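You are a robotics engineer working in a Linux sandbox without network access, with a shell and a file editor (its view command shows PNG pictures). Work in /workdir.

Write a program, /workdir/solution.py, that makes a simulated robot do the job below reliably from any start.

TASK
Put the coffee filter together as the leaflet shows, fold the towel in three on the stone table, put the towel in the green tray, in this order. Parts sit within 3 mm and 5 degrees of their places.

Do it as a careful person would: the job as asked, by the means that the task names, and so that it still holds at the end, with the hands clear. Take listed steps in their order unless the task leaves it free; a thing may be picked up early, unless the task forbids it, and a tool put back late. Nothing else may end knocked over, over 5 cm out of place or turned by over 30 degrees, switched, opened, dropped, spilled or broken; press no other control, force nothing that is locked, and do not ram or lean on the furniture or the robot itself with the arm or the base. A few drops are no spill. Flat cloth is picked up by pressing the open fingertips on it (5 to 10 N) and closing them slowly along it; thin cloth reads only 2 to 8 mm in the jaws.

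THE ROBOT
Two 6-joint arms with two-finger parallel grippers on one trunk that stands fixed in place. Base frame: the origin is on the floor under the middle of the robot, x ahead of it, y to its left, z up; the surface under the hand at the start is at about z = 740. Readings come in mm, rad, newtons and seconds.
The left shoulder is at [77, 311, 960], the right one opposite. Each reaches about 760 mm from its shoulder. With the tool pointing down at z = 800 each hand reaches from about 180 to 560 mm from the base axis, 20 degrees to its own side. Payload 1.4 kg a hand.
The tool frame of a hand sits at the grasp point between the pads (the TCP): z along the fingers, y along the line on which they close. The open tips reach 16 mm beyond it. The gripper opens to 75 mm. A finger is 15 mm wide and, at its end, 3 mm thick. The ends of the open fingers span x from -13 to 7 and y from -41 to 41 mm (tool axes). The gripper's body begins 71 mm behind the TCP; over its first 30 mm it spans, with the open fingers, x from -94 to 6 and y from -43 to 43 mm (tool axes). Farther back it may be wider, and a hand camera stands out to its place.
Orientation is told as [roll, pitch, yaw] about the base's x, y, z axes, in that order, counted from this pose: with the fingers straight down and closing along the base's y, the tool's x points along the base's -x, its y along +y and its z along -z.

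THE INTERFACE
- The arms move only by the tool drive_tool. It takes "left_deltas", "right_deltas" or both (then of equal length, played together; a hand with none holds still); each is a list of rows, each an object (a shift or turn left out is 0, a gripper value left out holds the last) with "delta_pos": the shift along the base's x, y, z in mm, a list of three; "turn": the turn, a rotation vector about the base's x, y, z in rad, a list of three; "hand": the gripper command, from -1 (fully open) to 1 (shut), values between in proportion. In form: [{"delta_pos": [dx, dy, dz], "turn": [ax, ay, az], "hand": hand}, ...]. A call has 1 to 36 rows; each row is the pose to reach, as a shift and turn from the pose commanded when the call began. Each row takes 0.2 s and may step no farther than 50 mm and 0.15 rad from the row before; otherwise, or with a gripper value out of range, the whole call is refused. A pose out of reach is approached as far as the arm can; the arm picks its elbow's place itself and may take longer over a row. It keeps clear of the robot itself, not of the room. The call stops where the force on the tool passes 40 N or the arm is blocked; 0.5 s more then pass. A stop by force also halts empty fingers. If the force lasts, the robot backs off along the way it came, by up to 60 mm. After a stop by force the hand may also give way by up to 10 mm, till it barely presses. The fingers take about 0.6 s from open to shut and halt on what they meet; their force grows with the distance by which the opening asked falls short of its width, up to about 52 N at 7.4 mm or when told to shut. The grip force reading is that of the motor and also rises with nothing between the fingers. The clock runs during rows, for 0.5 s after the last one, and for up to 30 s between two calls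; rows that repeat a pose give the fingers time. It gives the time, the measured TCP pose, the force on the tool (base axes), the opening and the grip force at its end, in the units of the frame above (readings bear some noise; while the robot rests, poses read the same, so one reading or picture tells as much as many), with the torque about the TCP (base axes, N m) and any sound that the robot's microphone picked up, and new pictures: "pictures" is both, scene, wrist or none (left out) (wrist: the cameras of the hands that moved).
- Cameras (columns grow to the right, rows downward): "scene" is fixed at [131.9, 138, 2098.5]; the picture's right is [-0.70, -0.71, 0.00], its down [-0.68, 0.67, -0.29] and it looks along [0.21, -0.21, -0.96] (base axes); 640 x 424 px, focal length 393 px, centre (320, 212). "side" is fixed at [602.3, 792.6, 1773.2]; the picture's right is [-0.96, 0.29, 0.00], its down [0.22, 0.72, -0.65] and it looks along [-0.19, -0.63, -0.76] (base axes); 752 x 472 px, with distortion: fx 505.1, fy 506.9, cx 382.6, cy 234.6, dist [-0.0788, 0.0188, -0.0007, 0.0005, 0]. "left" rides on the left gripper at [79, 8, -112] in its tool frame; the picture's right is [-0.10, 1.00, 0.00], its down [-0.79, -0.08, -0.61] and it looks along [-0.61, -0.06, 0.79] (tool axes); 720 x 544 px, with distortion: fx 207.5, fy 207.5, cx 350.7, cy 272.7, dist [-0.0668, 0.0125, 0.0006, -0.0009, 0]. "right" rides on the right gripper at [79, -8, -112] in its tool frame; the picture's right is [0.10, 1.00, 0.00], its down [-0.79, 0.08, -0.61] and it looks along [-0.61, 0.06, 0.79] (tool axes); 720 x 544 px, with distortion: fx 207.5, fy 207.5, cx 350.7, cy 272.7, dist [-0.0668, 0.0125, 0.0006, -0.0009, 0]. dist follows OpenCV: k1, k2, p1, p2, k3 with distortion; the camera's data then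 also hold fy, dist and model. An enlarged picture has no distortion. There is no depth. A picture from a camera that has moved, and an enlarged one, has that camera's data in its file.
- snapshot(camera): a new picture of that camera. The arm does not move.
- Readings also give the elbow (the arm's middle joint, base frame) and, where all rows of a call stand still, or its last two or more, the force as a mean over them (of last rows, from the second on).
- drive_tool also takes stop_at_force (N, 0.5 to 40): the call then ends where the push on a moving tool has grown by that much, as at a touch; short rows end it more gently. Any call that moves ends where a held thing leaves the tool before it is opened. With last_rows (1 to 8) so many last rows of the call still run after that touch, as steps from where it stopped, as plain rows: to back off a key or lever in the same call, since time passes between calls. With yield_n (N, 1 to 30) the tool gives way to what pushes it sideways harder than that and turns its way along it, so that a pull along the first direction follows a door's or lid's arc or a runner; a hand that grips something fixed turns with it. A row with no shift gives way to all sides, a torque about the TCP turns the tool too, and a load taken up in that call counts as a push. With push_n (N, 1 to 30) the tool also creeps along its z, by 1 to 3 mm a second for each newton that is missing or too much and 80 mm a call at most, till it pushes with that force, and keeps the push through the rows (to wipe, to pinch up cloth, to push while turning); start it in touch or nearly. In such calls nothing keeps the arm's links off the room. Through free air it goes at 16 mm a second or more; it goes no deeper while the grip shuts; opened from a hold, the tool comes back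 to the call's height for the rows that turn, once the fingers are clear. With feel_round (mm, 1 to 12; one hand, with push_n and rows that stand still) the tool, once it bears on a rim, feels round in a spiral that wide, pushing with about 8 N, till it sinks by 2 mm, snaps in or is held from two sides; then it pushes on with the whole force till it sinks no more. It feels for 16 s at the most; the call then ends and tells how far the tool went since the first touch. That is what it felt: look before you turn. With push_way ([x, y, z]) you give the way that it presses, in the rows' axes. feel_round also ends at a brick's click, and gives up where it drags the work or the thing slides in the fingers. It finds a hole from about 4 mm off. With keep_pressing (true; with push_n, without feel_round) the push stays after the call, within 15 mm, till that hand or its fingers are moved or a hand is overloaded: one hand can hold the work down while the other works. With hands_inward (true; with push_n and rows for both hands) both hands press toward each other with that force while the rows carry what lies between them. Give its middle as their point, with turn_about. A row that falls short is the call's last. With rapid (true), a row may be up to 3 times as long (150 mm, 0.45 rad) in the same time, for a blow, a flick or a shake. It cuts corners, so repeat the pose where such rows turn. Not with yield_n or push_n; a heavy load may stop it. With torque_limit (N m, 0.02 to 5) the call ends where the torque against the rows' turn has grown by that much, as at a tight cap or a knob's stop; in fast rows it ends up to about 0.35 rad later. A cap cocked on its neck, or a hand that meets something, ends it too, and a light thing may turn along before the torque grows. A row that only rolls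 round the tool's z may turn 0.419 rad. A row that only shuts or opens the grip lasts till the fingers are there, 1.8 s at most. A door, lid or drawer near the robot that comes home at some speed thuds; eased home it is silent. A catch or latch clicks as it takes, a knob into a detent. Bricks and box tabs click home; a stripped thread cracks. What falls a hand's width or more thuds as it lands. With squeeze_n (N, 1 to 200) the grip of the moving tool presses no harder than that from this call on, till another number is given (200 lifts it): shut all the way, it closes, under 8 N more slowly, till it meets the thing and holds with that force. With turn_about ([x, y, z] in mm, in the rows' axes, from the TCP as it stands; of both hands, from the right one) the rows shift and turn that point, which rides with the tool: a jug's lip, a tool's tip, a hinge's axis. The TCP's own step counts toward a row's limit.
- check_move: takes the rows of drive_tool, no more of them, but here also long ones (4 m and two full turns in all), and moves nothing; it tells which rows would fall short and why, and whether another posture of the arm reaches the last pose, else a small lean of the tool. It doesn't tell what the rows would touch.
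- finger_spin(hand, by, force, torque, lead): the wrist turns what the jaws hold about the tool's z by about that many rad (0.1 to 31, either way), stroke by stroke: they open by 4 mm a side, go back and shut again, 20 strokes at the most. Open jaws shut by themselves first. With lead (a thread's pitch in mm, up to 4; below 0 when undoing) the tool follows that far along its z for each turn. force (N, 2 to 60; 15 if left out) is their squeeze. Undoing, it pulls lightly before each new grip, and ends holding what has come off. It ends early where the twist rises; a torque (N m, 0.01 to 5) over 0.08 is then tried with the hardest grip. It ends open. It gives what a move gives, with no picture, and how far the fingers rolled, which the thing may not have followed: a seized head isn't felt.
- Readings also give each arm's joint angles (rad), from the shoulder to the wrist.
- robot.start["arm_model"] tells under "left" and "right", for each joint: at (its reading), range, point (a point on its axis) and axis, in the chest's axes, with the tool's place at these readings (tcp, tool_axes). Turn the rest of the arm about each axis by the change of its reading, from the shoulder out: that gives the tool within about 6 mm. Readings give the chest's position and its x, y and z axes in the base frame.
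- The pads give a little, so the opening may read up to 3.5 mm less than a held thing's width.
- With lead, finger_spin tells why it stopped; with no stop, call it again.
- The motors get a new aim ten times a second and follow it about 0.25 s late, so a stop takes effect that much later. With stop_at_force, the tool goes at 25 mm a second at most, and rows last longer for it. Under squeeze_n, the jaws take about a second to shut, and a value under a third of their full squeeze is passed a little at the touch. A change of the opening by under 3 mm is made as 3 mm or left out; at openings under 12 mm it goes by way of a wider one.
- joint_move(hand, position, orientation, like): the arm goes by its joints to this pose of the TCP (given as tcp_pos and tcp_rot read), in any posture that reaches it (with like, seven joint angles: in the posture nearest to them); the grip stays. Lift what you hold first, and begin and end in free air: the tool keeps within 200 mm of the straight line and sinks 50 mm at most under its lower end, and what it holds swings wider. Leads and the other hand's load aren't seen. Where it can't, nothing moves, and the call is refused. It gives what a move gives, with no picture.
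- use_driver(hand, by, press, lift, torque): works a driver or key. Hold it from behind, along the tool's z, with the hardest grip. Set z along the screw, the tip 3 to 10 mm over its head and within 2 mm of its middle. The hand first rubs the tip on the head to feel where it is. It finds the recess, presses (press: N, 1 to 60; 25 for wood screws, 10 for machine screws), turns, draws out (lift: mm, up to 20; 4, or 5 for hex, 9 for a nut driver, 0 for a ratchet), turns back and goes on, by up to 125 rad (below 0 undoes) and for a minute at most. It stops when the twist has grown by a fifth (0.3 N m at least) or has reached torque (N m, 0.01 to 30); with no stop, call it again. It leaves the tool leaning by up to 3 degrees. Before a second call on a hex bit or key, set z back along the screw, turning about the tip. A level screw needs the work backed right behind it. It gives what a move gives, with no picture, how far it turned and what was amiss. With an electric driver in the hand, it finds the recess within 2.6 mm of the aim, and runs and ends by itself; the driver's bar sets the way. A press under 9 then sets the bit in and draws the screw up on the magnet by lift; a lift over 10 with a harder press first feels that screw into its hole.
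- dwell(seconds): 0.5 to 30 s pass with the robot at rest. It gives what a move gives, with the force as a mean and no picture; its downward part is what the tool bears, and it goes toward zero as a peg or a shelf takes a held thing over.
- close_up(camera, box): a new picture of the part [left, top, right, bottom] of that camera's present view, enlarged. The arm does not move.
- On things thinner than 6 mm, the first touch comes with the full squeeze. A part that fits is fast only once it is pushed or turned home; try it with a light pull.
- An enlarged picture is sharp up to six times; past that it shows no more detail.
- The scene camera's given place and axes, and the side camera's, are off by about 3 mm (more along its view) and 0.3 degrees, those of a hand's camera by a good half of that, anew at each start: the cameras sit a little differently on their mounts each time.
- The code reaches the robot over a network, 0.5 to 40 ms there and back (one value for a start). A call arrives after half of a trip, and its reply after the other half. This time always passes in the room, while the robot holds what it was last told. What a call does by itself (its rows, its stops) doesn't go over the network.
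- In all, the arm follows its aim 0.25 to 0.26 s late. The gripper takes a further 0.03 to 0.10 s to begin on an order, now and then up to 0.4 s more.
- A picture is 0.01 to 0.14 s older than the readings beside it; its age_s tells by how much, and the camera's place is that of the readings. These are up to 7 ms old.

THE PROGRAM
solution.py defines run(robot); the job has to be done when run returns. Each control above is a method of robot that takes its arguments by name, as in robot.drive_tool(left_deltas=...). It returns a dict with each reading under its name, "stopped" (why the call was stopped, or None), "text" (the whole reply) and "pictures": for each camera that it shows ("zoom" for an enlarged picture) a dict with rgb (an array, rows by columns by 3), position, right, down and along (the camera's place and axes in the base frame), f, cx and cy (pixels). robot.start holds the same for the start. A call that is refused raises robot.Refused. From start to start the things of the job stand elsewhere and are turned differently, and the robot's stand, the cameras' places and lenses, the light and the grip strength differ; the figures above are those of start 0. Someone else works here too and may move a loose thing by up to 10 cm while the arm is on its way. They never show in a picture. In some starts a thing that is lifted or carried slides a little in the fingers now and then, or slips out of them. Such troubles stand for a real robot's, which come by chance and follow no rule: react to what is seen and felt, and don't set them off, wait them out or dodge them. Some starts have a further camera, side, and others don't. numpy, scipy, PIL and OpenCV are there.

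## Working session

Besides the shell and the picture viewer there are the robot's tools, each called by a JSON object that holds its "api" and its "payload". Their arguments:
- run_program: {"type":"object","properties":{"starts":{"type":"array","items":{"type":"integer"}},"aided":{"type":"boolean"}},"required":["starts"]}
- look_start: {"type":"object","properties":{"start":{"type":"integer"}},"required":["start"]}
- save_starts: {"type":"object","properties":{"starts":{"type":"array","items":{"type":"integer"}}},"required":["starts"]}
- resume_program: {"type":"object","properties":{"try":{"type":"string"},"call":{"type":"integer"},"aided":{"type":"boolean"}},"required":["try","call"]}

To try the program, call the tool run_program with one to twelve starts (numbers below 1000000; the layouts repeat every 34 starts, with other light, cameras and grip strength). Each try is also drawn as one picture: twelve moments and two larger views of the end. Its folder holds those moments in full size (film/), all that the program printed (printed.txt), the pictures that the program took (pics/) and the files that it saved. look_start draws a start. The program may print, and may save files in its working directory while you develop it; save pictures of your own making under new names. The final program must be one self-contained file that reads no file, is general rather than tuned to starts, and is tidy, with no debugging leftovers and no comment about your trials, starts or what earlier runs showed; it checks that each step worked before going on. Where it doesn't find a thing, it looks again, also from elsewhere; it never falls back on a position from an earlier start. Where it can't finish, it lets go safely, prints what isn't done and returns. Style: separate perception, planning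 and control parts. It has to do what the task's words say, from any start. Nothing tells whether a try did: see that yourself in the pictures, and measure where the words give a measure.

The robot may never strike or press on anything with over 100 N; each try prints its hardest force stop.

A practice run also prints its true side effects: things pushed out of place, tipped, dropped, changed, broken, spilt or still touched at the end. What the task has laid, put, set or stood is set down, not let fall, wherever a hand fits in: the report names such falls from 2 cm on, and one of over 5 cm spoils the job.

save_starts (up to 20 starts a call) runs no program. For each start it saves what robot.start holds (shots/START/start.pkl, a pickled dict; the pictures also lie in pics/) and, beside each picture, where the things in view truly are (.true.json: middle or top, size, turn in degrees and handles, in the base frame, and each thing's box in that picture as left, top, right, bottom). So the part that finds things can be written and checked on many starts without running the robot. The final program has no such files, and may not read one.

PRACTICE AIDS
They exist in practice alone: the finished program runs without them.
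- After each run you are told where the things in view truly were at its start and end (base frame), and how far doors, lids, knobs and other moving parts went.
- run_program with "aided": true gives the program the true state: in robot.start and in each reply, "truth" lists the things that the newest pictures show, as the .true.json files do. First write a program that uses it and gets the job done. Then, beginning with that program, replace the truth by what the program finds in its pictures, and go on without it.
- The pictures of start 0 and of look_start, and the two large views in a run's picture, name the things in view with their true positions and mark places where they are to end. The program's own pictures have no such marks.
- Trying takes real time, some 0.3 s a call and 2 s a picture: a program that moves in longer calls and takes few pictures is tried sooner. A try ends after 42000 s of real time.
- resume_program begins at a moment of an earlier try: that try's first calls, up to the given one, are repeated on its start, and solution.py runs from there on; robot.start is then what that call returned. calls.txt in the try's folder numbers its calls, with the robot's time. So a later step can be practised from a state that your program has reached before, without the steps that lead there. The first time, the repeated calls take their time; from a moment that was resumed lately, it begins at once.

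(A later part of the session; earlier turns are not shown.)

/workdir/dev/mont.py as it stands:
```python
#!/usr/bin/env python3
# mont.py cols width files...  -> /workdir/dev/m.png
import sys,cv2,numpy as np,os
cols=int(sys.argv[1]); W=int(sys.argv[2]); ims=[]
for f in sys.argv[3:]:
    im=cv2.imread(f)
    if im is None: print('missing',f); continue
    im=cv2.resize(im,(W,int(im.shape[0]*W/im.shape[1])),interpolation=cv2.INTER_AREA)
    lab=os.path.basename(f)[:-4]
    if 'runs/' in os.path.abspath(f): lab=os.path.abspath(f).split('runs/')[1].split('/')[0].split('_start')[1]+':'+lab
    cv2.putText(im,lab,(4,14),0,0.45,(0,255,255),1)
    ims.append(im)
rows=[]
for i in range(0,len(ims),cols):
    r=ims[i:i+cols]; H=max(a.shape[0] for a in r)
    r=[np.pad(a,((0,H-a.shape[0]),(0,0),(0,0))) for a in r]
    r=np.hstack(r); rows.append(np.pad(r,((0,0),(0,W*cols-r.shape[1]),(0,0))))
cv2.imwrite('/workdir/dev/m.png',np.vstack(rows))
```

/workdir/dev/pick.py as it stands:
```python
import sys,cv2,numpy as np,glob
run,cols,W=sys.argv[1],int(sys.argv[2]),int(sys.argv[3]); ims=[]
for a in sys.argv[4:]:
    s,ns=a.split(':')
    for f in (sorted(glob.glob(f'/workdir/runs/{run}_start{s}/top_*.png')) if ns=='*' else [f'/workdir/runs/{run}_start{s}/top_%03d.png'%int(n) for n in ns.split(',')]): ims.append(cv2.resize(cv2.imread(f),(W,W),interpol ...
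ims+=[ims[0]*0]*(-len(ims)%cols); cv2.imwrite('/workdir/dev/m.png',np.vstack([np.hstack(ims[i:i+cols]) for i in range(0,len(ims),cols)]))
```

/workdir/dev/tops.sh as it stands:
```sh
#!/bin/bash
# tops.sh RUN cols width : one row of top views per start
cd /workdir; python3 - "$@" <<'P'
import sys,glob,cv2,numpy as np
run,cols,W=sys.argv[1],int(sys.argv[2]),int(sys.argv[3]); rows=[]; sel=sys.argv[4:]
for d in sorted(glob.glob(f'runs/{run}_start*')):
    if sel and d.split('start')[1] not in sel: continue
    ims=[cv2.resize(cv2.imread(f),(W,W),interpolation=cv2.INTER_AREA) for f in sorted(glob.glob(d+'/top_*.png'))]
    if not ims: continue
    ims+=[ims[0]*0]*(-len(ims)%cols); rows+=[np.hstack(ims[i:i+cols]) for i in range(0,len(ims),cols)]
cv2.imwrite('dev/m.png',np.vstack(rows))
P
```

```bash
cd /workdir; for s in 77 78 88 90 91 92 93 94 95; do echo "== $s"; grep -B12 DRAWN runs/041_start$s/log.txt | grep -E 'PINCH|STIFF|DRAWN|push_n' | sed 's/l\[[0-9]*\] \[[^]]*\]//; s/r\[[0-9]*\] \[[^]]*\]//; s/{.push_n.*//' | cut -c1-150; done; python3 dev/pick.py 041 4 400 92:561 $(for s in 92 77 91 93 95 90 78; do echo $s:$(grep -B3 DRAWN runs/041_start$s/log.txt | grep -o '^#[0-9]*' | tail -1 | tr -d '#' | awk '{print $1+2}'); done) 2>&1 | tail -1; ls runs/041_start92/top_5[67]*
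```

```text
== 77
#456 t=560/779  F[-3.4, 3.5, 9.2] op 8.0  F[0.6, -2.0, 9.3] op 10.8 
STIFF {'left': 8.0, 'right': 10.8}
#457 t=560/783  F[0.8, 1.6, 11.2] op 5.9  F[1.0, -2.0, 9.7] op 8.8 
PINCH #457 left tip V- b55 w50 op 5.9 tilt 0.27 err [ 3.6 -5.9  1.3]
PINCH #457 right tip V- b55 w50 op 8.8 tilt 0.25 err [1.1 1.1 1.7]
DRAWN [2.8, 3.1] True
== 78
#635 t=898/1458  F[-2.2, 3.3, 7.7] op 4.0  F[-1.0, -1.8, 11.0] op 7.2 
STIFF {'left': 4.0, 'right': 7.2}
#636 t=900/1462  F[1.7, 0.3, 10.3] op 3.6  F[2.0, -2.9, 11.5] op 4.8 
PINCH #636 left tip V- b55 w50 op 3.6 tilt 0.27 err [ 7.  -5.7 -1. ]
PINCH #636 right tip V- b55 w50 op 4.8 tilt 0.27 err [4.9 1.7 7.9]
DRAWN [3.6, 2.8] True
== 88
#518 t=707/1185  F[1.7, 2.5, 10.3] op 7.0  F[2.1, -1.9, 10.2] op 7.2 
STIFF {'left': 7.0, 'right': 7.2}
#519 t=708/1189  F[-0.7, 0.7, 5.6] op 3.1  F[-1.9, -2.3, 9.7] op 4.7 
PINCH #519 left tip V- b55 w50 op 3.1 tilt 0.30 err [11.1 -9.3  6. ]
PINCH #519 right tip V- b55 w50 op 4.7 tilt 0.27 err [3.9 3.9 3.8]
DRAWN [3.0, 2.7] True
== 90
#390 t=512/822  F[1.2, 0.4, 8.9] op 10.2  F[-2.3, -2.1, 12.2] op 6.9 
STIFF {'left': 10.2, 'right': 6.9}
#391 t=513/826  F[2.5, 1.6, 11.8] op 6.3  F[-1.4, -1.5, 5.9] op 3.0 
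PINCH #391 left tip V- b55 w50 op 6.3 tilt 0.27 err [ 3.3 -4.8  2.6]
PINCH #391 right tip V- b55 w50 op 3.0 tilt 0.29 err [9.6 9.4 1.8]
DRAWN [2.7, 3.0] True
== 91
#362 t=432/572  F[1.1, 2.2, 10.9] op 13.6  F[0.4, -2.7, 7.9] op 7.6 
STIFF {'left': 13.6, 'right': 7.6}
#363 t=432/576  F[-0.2, 2.6, 7.6] op 3.6  F[-1.0, -2.3, 11.0] op 4.8 
PINCH #363 left tip V- b55 w50 op 3.6 tilt 0.25 err [ 3.6  1.2 -2.4]
PINCH #363 right tip V- b55 w50 op 4.8 tilt 0.26 err [1.9 8.3 5.1]
DRAWN [4.0, 2.8] True
== 92
#563 t=656/905  F[-0.2, 0.8, 9.1] op 1.9  F[2.2, -2.9, 8.7] op 8.9 
STIFF {'left': 1.9, 'right': 8.9}
#564 t=657/907  F[0.5, 0.7, 8.5] op 1.9  F[0.9, -1.0, 9.7] op 3.1 
PINCH #564 left tip V- b55 w50 op 1.9 tilt 0.25 err [ 2.9 -2.2  1.4]
PINCH #564 right tip V- b55 w50 op 3.1 tilt 0.29 err [ 7.1 10.4  7.2]
DRAWN [1.9, 3.1] True
== 93
#357 t=434/559  F[1.3, 2.4, 9.4] op 11.9  F[0.2, -1.8, 8.9] op 16.2 
STIFF {'left': 11.9, 'right': 16.2}
#358 t=435/562  F[2.6, 1.0, 11.5] op 3.2  F[1.6, -3.2, 11.0] op 14.6 
PINCH #358 left tip V- b55 w50 op 3.2 tilt 0.28 err [-0.4 -7.6  3.3]
PINCH #358 right tip V- b55 w50 op 14.6 tilt 0.23 err [-1.7  0.6  3.8]
DRAWN [3.5, 14.6] True
== 94
#457 t=596/920  F[1.4, 1.9, 8.8] op 10.8  F[-0.5, -2.1, 9.5] op 9.4 
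STIFF {'left': 10.8, 'right': 9.4}
#458 t=597/923  F[2.6, 1.9, 12.5] op 7.5  F[1.5, -0.9, 12.1] op 4.7 
PINCH #458 left tip V- b55 w50 op 7.5 tilt 0.26 err [ 0.1 -3.   5.3]
PINCH #458 right tip V- b55 w50 op 4.7 tilt 0.27 err [0.9 6.9 1.9]
DRAWN [3.4, 2.5] True
== 95
#362 t=420/575  F[0.3, 0.2, 6.2] op 2.8  F[-2.4, -1.5, 9.7] op 9.2 
STIFF {'left': 2.8, 'right': 9.2}
#363 t=421/579  F[-2.5, 2.0, 9.1] op 2.8  F[2.4, -0.9, 10.7] op 7.4 
PINCH #363 left tip V- b55 w50 op 2.8 tilt 0.28 err [ 8.8 -5.4  0.9]
PINCH #363 right tip V- b55 w50 op 7.4 tilt 0.28 err [4.  4.9 1.5]
DRAWN [2.6, 6.6] True
runs/041_start92/top_561.png
runs/041_start92/top_567.png
runs/041_start92/top_579.png
```

```bash
cd /workdir; python3 dev/mont.py 4 400 runs/041_start92/top_56{1,7}.png runs/041_start95/top_{359,366}.png runs/041_start93/top_{355,361,373}.png runs/041_start91/top_378.png
```

```text
(no output)
```

View /workdir/dev/m.png

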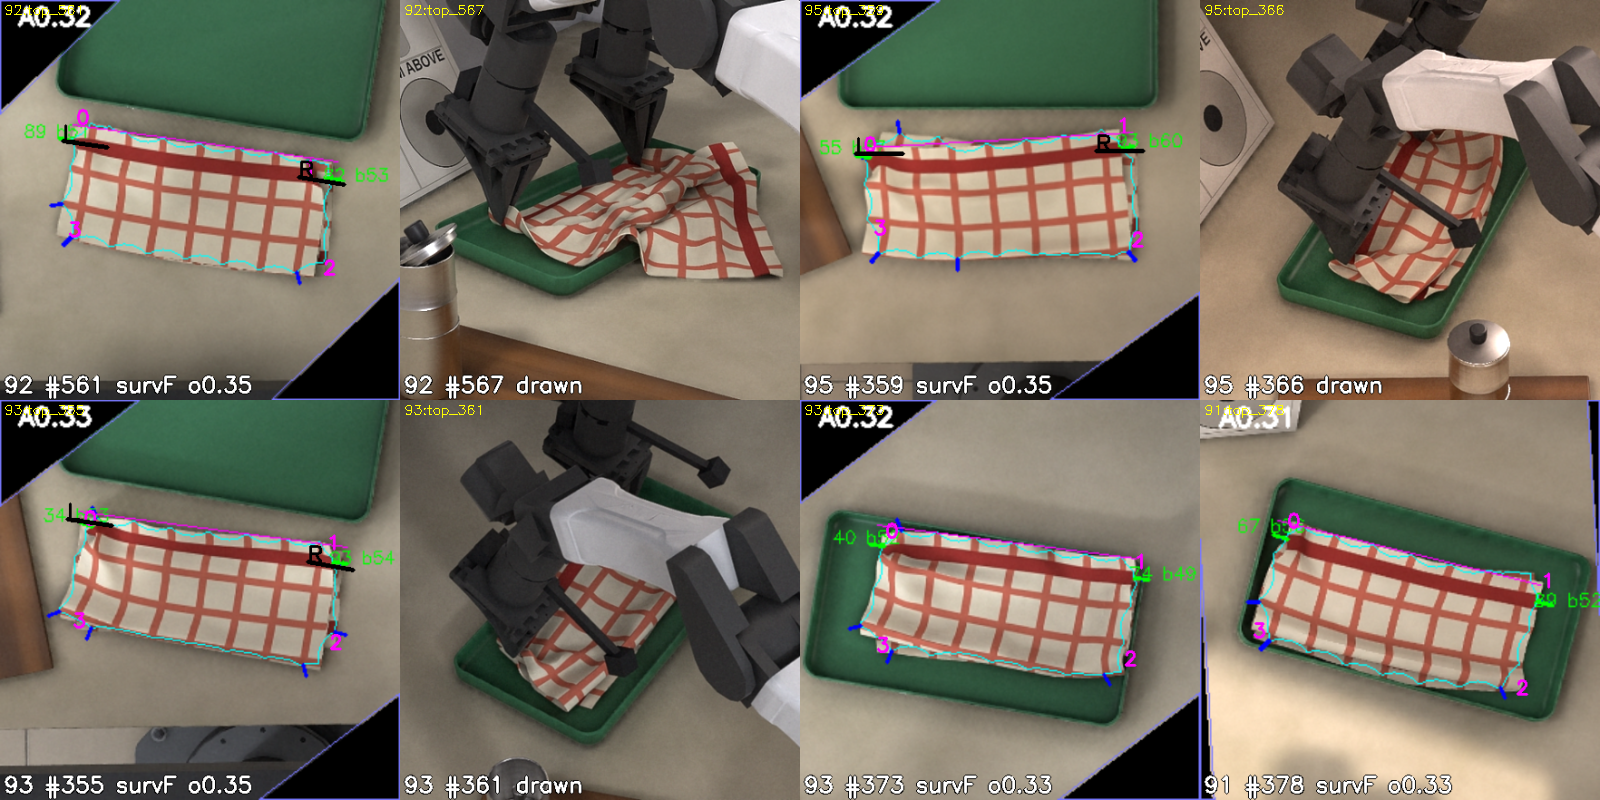

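```bash
cd /workdir; for s in 89 86; do echo == $s; grep -E 'LOOK|PINCH|SPREAD|HANG|WIPE|TROUB' runs/041_start$s/log.txt | sed 's/\[\[.*\]\] //; s/ err.*//; s/\[(.*)\] hang/hang/; s/ V- b[0-9]*//; s/ tilt.*//' | cut -c1-110 | head -75; done | paste -sd'\n' | awk '{printf "%s%s", $0, (/^(PINCH|HANG|LOOK.*(one_|chan|surv))/ ? " ; " : "\n")}' | sed "s/'left'/L/g; s/'right'/R/g; s/LOOK //g; s/\[[0-9]*, [0-9]*, [0-9]*, [0-9]*\] //g; s/ [0-9]*\.0 hems//g"
```

```text
== 89
#251 surv 0.21 [(211, 2, 66, 33)]  ; PINCH #256 right end w48 op 2.4 ; PINCH #256 left flat w36 op 2.0 ; SPREAD #263 195 212 {L: (3, 15, 2.0), R: (2, 19, 2.4)} hang 376 of 407
#267 both 0.71 [(284, 2, 27, 0)] 
WIPE #275 turn_back [2.0, 2.4] span 213 hem before 208 after 260 z [10  3]
#279 surv 0.64 [(284, 2, 18, 84), (288, 2, 32, 1)]  ; PINCH #283 left flat w36 op 2.0 ; PINCH #283 right flat w36 op 0.0 ; PINCH #289 right flat w36 op 3.5 ; SPREAD #296 195 226 {L: (0, 11, 2.0), R: (1, 17, 3.1)} hang 341 of 406
#300 both 0.58 [] 
#305 chan 0.61 []  ; HANG #310 est 453 true 451 {L: (0, 19, 1.8)} ; #314 one_ 0.27 []  ; PINCH #317 right flat w36 op 2.2 ; TROUBLE #317 the hands have no room to lay the towel run>from_both_hands>lift>go>first_fit
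#325 surv 0.33 []  ; PINCH #328 left tip w48 op 2.0 ; HANG #332 est 444 true 451 {L: (2, 21, 2.0)} ; #336 one_ 0.21 []  ; PINCH #340 right tip w48 op 9.7 ; SPREAD #348 364 425 {L: (2, 20, 2.0), R: (0, 22, 6.6)} hang 210 of 280
#351 both 0.53 [] 
#356 chan 0.56 [(280, 1, 0, 6)]  ; PINCH #359 right flat w36 op 2.0 ; SPREAD #368 195 264 {L: (2, 21, 1.8), R: (3, 29, 2.0)} hang 346 of 403
#371 both 0.6 [(282, 2, 2, 0)] 
WIPE #379 turn_back [1.8, 2.0] span 263 hem before 245 after 274 z [16 13]
#383 surv 0.55 [(286, 2, 11, 54), (289, 2, 2, 1)]  ; PINCH #386 right flat w36 op 2.0 ; PINCH #386 left flat w36 op 2.4 ; #392 fold 0.87 [] 
#398 both 0.69 [(285, 2, 0, 1)] 
WIPE #406 turn_back [2.4, 2.0] span 220 hem before 219 after 262 z [8 2]
#410 surv 0.6 [(287, 2, 0, 1)]  ; PINCH #413 right flat w36 op 2.4 ; #420 surv 0.64 [(282, 2, 0, 1), (285, 2, 6, 97)]  ; PINCH #424 right flat w36 op 2.4 ; PINCH #424 left flat w36 op 2.4 ; #430 fold 0.8 [] 
#436 both 0.59 [] 
HANG #445 est 499 true 439 {R: (3, 16, 2.2)} ; #449 one_ 0.37 []  ; PINCH #453 left tip w48 op 2.4 ; SPREAD #461 370 428 {L: (1, 43, 2.4), R: (3, 13, 2.4)} hang 161 of 279
#464 both 0.39 [(280, 1, 0, 1)] 
#469 chan 0.4 []  ; PINCH #472 right flat w36 op 2.2 ; SPREAD #479 195 223 {L: (1, 44, 2.4), R: (0, 18, 3.3)} hang 333 of 403
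#483 both 0.59 [] 
#488 chan 0.64 []  ; PINCH #490 left flat w36 op 2.4 ; SPREAD #506 195 449 {L: (2, 31, 2.2), R: (0, 21, 2.2)} hang 197 of 404
#509 both 0.35 [(280, 1, 0, 2)] 
#514 chan 0.39 []  ; PINCH #516 right flat w36 op 2.6 ; SPREAD #525 195 262 {L: (2, 30, 2.2), R: (3, 14, 2.4)} hang 356 of 405
#528 both 0.69 [(283, 2, 2, 1)] 
WIPE #536 turn_back [2.2, 2.4] span 263 hem before 257 after 276 z [ 1 13]
#540 surv 0.63 [(286, 2, 5, 2), (282, 2, 0, 100)]  ; PINCH #544 left flat w36 op 10.1 ; PINCH #544 right flat w36 op 2.0 ; #550 fold 0.86 [] 
#556 both 0.69 [(282, 2, 28, 1)] 
WIPE #564 turn_back [2.0, 2.0] span 216 hem before 215 after 273 z [13  4]
#568 surv 0.62 [(283, 2, 0, 86), (284, 2, 0, 0)]  ; PINCH #571 left flat w36 op 7.0 ; PINCH #571 right flat w36 op 2.4 ; HANG #579 est 487 true 437 {R: (3, 13, 2.4)} ; #583 one_ 0.35 []  ; PINCH #587 left tip w48 op 3.1 ; SPREAD #594 370 402 {L: (1, 20, 3.1), R: (3, 11, 2.4)} hang 136 of 281
#597 both 0.45 [] 
#602 chan 0.43 []  ; == 86
#232 surv 0.18 []  ; PINCH #235 left tip w48 op 8.0 ; HANG #239 est 319 true 329 {L: (3, 81, 3.5)} ; #246 one_ 0.32 []  ; PINCH #249 right tip w48 op 2.5 ; HANG #253 est 418 true 413 {R: (1, 31, 2.5)} ; #258 one_ 0.29 []  ; PINCH #261 left tip w48 op 2.5 ; SPREAD #270 338 419 {L: (3, 17, 2.5), R: (1, 12, 2.5)} hang 169 of 303
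#273 both 0.43 [(280, 1, 3, 4), (280, 1, 118, 9)] 
#278 chan 0.47 []  ; PINCH #281 right flat w36 op 6.8 ; SPREAD #289 195 236 {L: (3, 16, 2.5), R: (2, 31, 2.2)} hang 348 of 406
#293 both 0.57 [] 
HANG #301 est 415 true 426 {R: (2, 38, 2.0)} ; #306 one_ 0.27 []  ; PINCH #311 left tip w62 op 13.2 ; SPREAD #320 335 413 {L: (0, 33, 13.0), R: (2, 45, 2.2)} hang 163 of 305
#323 both 0.29 [] 
#329 chan 0.34 []  ; PINCH #333 right end w48 op 0.0 ; PINCH #338 right end w48 op 0.0 ; HANG #345 est 472 true 436 {L: (0, 36, 10.5)} ; #350 one_ 0.2 []  ; PINCH #353 right tip w48 op 2.0 ; SPREAD #361 370 426 {L: (0, 45, 11.0), R: (2, 36, 2.0)} hang 181 of 282
#364 both 0.42 [] 
#370 chan 0.45 []  ; PINCH #373 left end w48 op 2.5 ; SPREAD #380 195 221 {L: (3, 17, 2.5), R: (2, 35, 2.0)} hang 350 of 404
#384 both 0.48 [(280, 1, 0, 0)] 
WIPE #392 turn_back [2.5, 2.0] span 223 hem before 217 after 256 z [9 1]
#396 surv 0.45 []  ; PINCH #398 left flat w36 op 2.5 ; HANG #402 est 489 true 449 {L: (0, 15, 2.5), R: (1, 326, 0.5)} ; #407 one_ 0.29 []  ; PINCH #410 right flat w36 op 2.0 ; SPREAD #418 370 433 {L: (0, 14, 2.5), R: (2, 38, 2.0)} hang 212 of 281
#421 both 0.51 [] 
#426 chan 0.54 []  ; PINCH #429 left end w48 op 12.0 ; SPREAD #437 195 245 {L: (3, 9, 12.2), R: (2, 19, 2.2)} hang 362 of 404
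#441 both 0.65 [(280, 2, 17, 0)] 
WIPE #449 turn_back [12.2, 2.2] span 248 hem before 247 after 245 z [2 9]
#453 surv 0.58 [(282, 2, 18, 0)]  ; PINCH #458 left flat w36 op 11.5 ; PINCH #458 right end w48 op 0.0 ; PINCH #463 right end w48 op 2.2 ; SPREAD #470 207 227 {L: (0, 14, 2.5), R: (1, 20, 2.5)} hang 342 of 406
#474 both 0.71 [(278, 2, 0, 1)] 
WIPE #482 turn_back [2.5, 2.5] span 231 hem before 207 after 245 z [1 2]
#486 surv 0.63 [(282, 2, 0, 0), (293, 2, 34, 98)]  ; PINCH #489 left flat w36 op 3.2 ; #496 surv 0.62 [(276, 2, 0, 1), (286, 2, 19, 99)]  ; PINCH #500 right flat w36 op 1.8 ; PINCH #500 left flat w36 op 2.8 ; #506 fold 0.81 [(282, 2, 0, -1)] 
WIPE #514 fold [2.8, 1.8] span 212 hem before 202 after 216 z [3 3]
#519 survF 0.35 []  ; PINCH #521 left flat w36 op 2.5 ; HANG #525 est 456 true 429 {L: (3, 22, 2.5)} ; #530 one_ 0.24 []  ; PINCH #534 right tip w48 op 2.0 ; SPREAD #542 370 427 {L: (3, 22, 2.5), R: (1, 29, 2.0)} hang 192 of 282
#545 both 0.53 [(280, 1, 0, 0)] 
#550 chan 0.56 [(280, 1, 0, 5)]  ; PINCH #552 right flat w36 op 2.0 ; SPREAD #560 195 241 {L: (3, 23, 2.5), R: (2, 25, 2.2)} hang 354 of 405
#564 both 0.71 [(280, 1, 0, 0)] 
WIPE #572 turn_back [2.5, 2.0] span 246 hem before 239 after 253 z [18  2]
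#576 surv 0.64 [(283, 2, 0, 0), (285, 2, 11, 96)]  ; PINCH #579 left flat w36 op 2.0 ; PINCH #579 right flat w36 op 2.5 ; #585 fold 0.84 [(280, 2, 23, -1)] 
#591 both 0.71 [] 
```

```bash
cd /workdir; ./dev/tops.sh 041 8 200 89
```

```text
(no output)
```

View /workdir/dev/m.png

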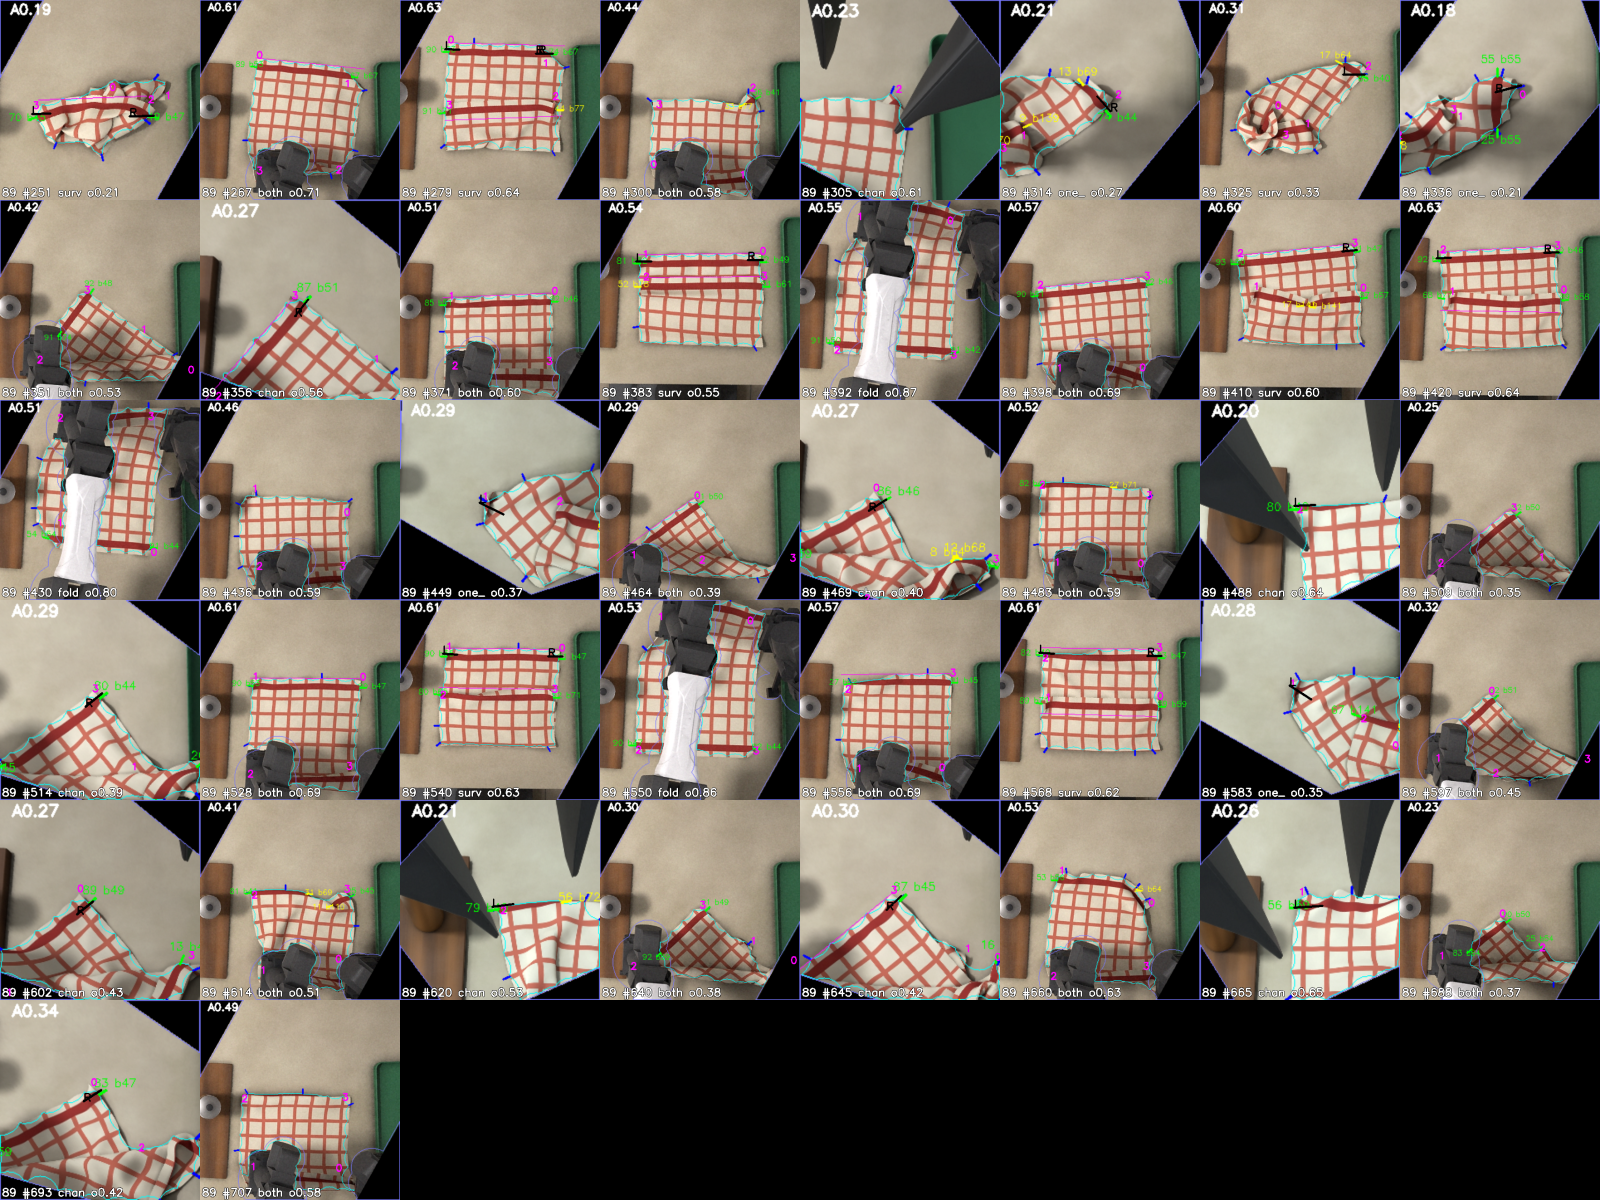

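```bash
cd /workdir; ls; wc -l src/*.py
```

```text
__pycache__
dev
notes
pics
runs
shots
solution.py
src
src_032
src_039
start0
    23 src/a_head.py
   282 src/b_geometry.py
   162 src/d_room.py
   105 src/dd_parts.py
   237 src/e_towel.py
   138 src/f_plan.py
   135 src/fa_plan_filter.py
   282 src/fb_plan_towel.py
    56 src/fc_plan_tray.py
   286 src/g_control.py
   120 src/h_job.py
   117 src/k_cloth.py
   377 src/l_filter_job.py
   260 src/m_towel_job.py
    22 src/n_run.py
  2602 total
```

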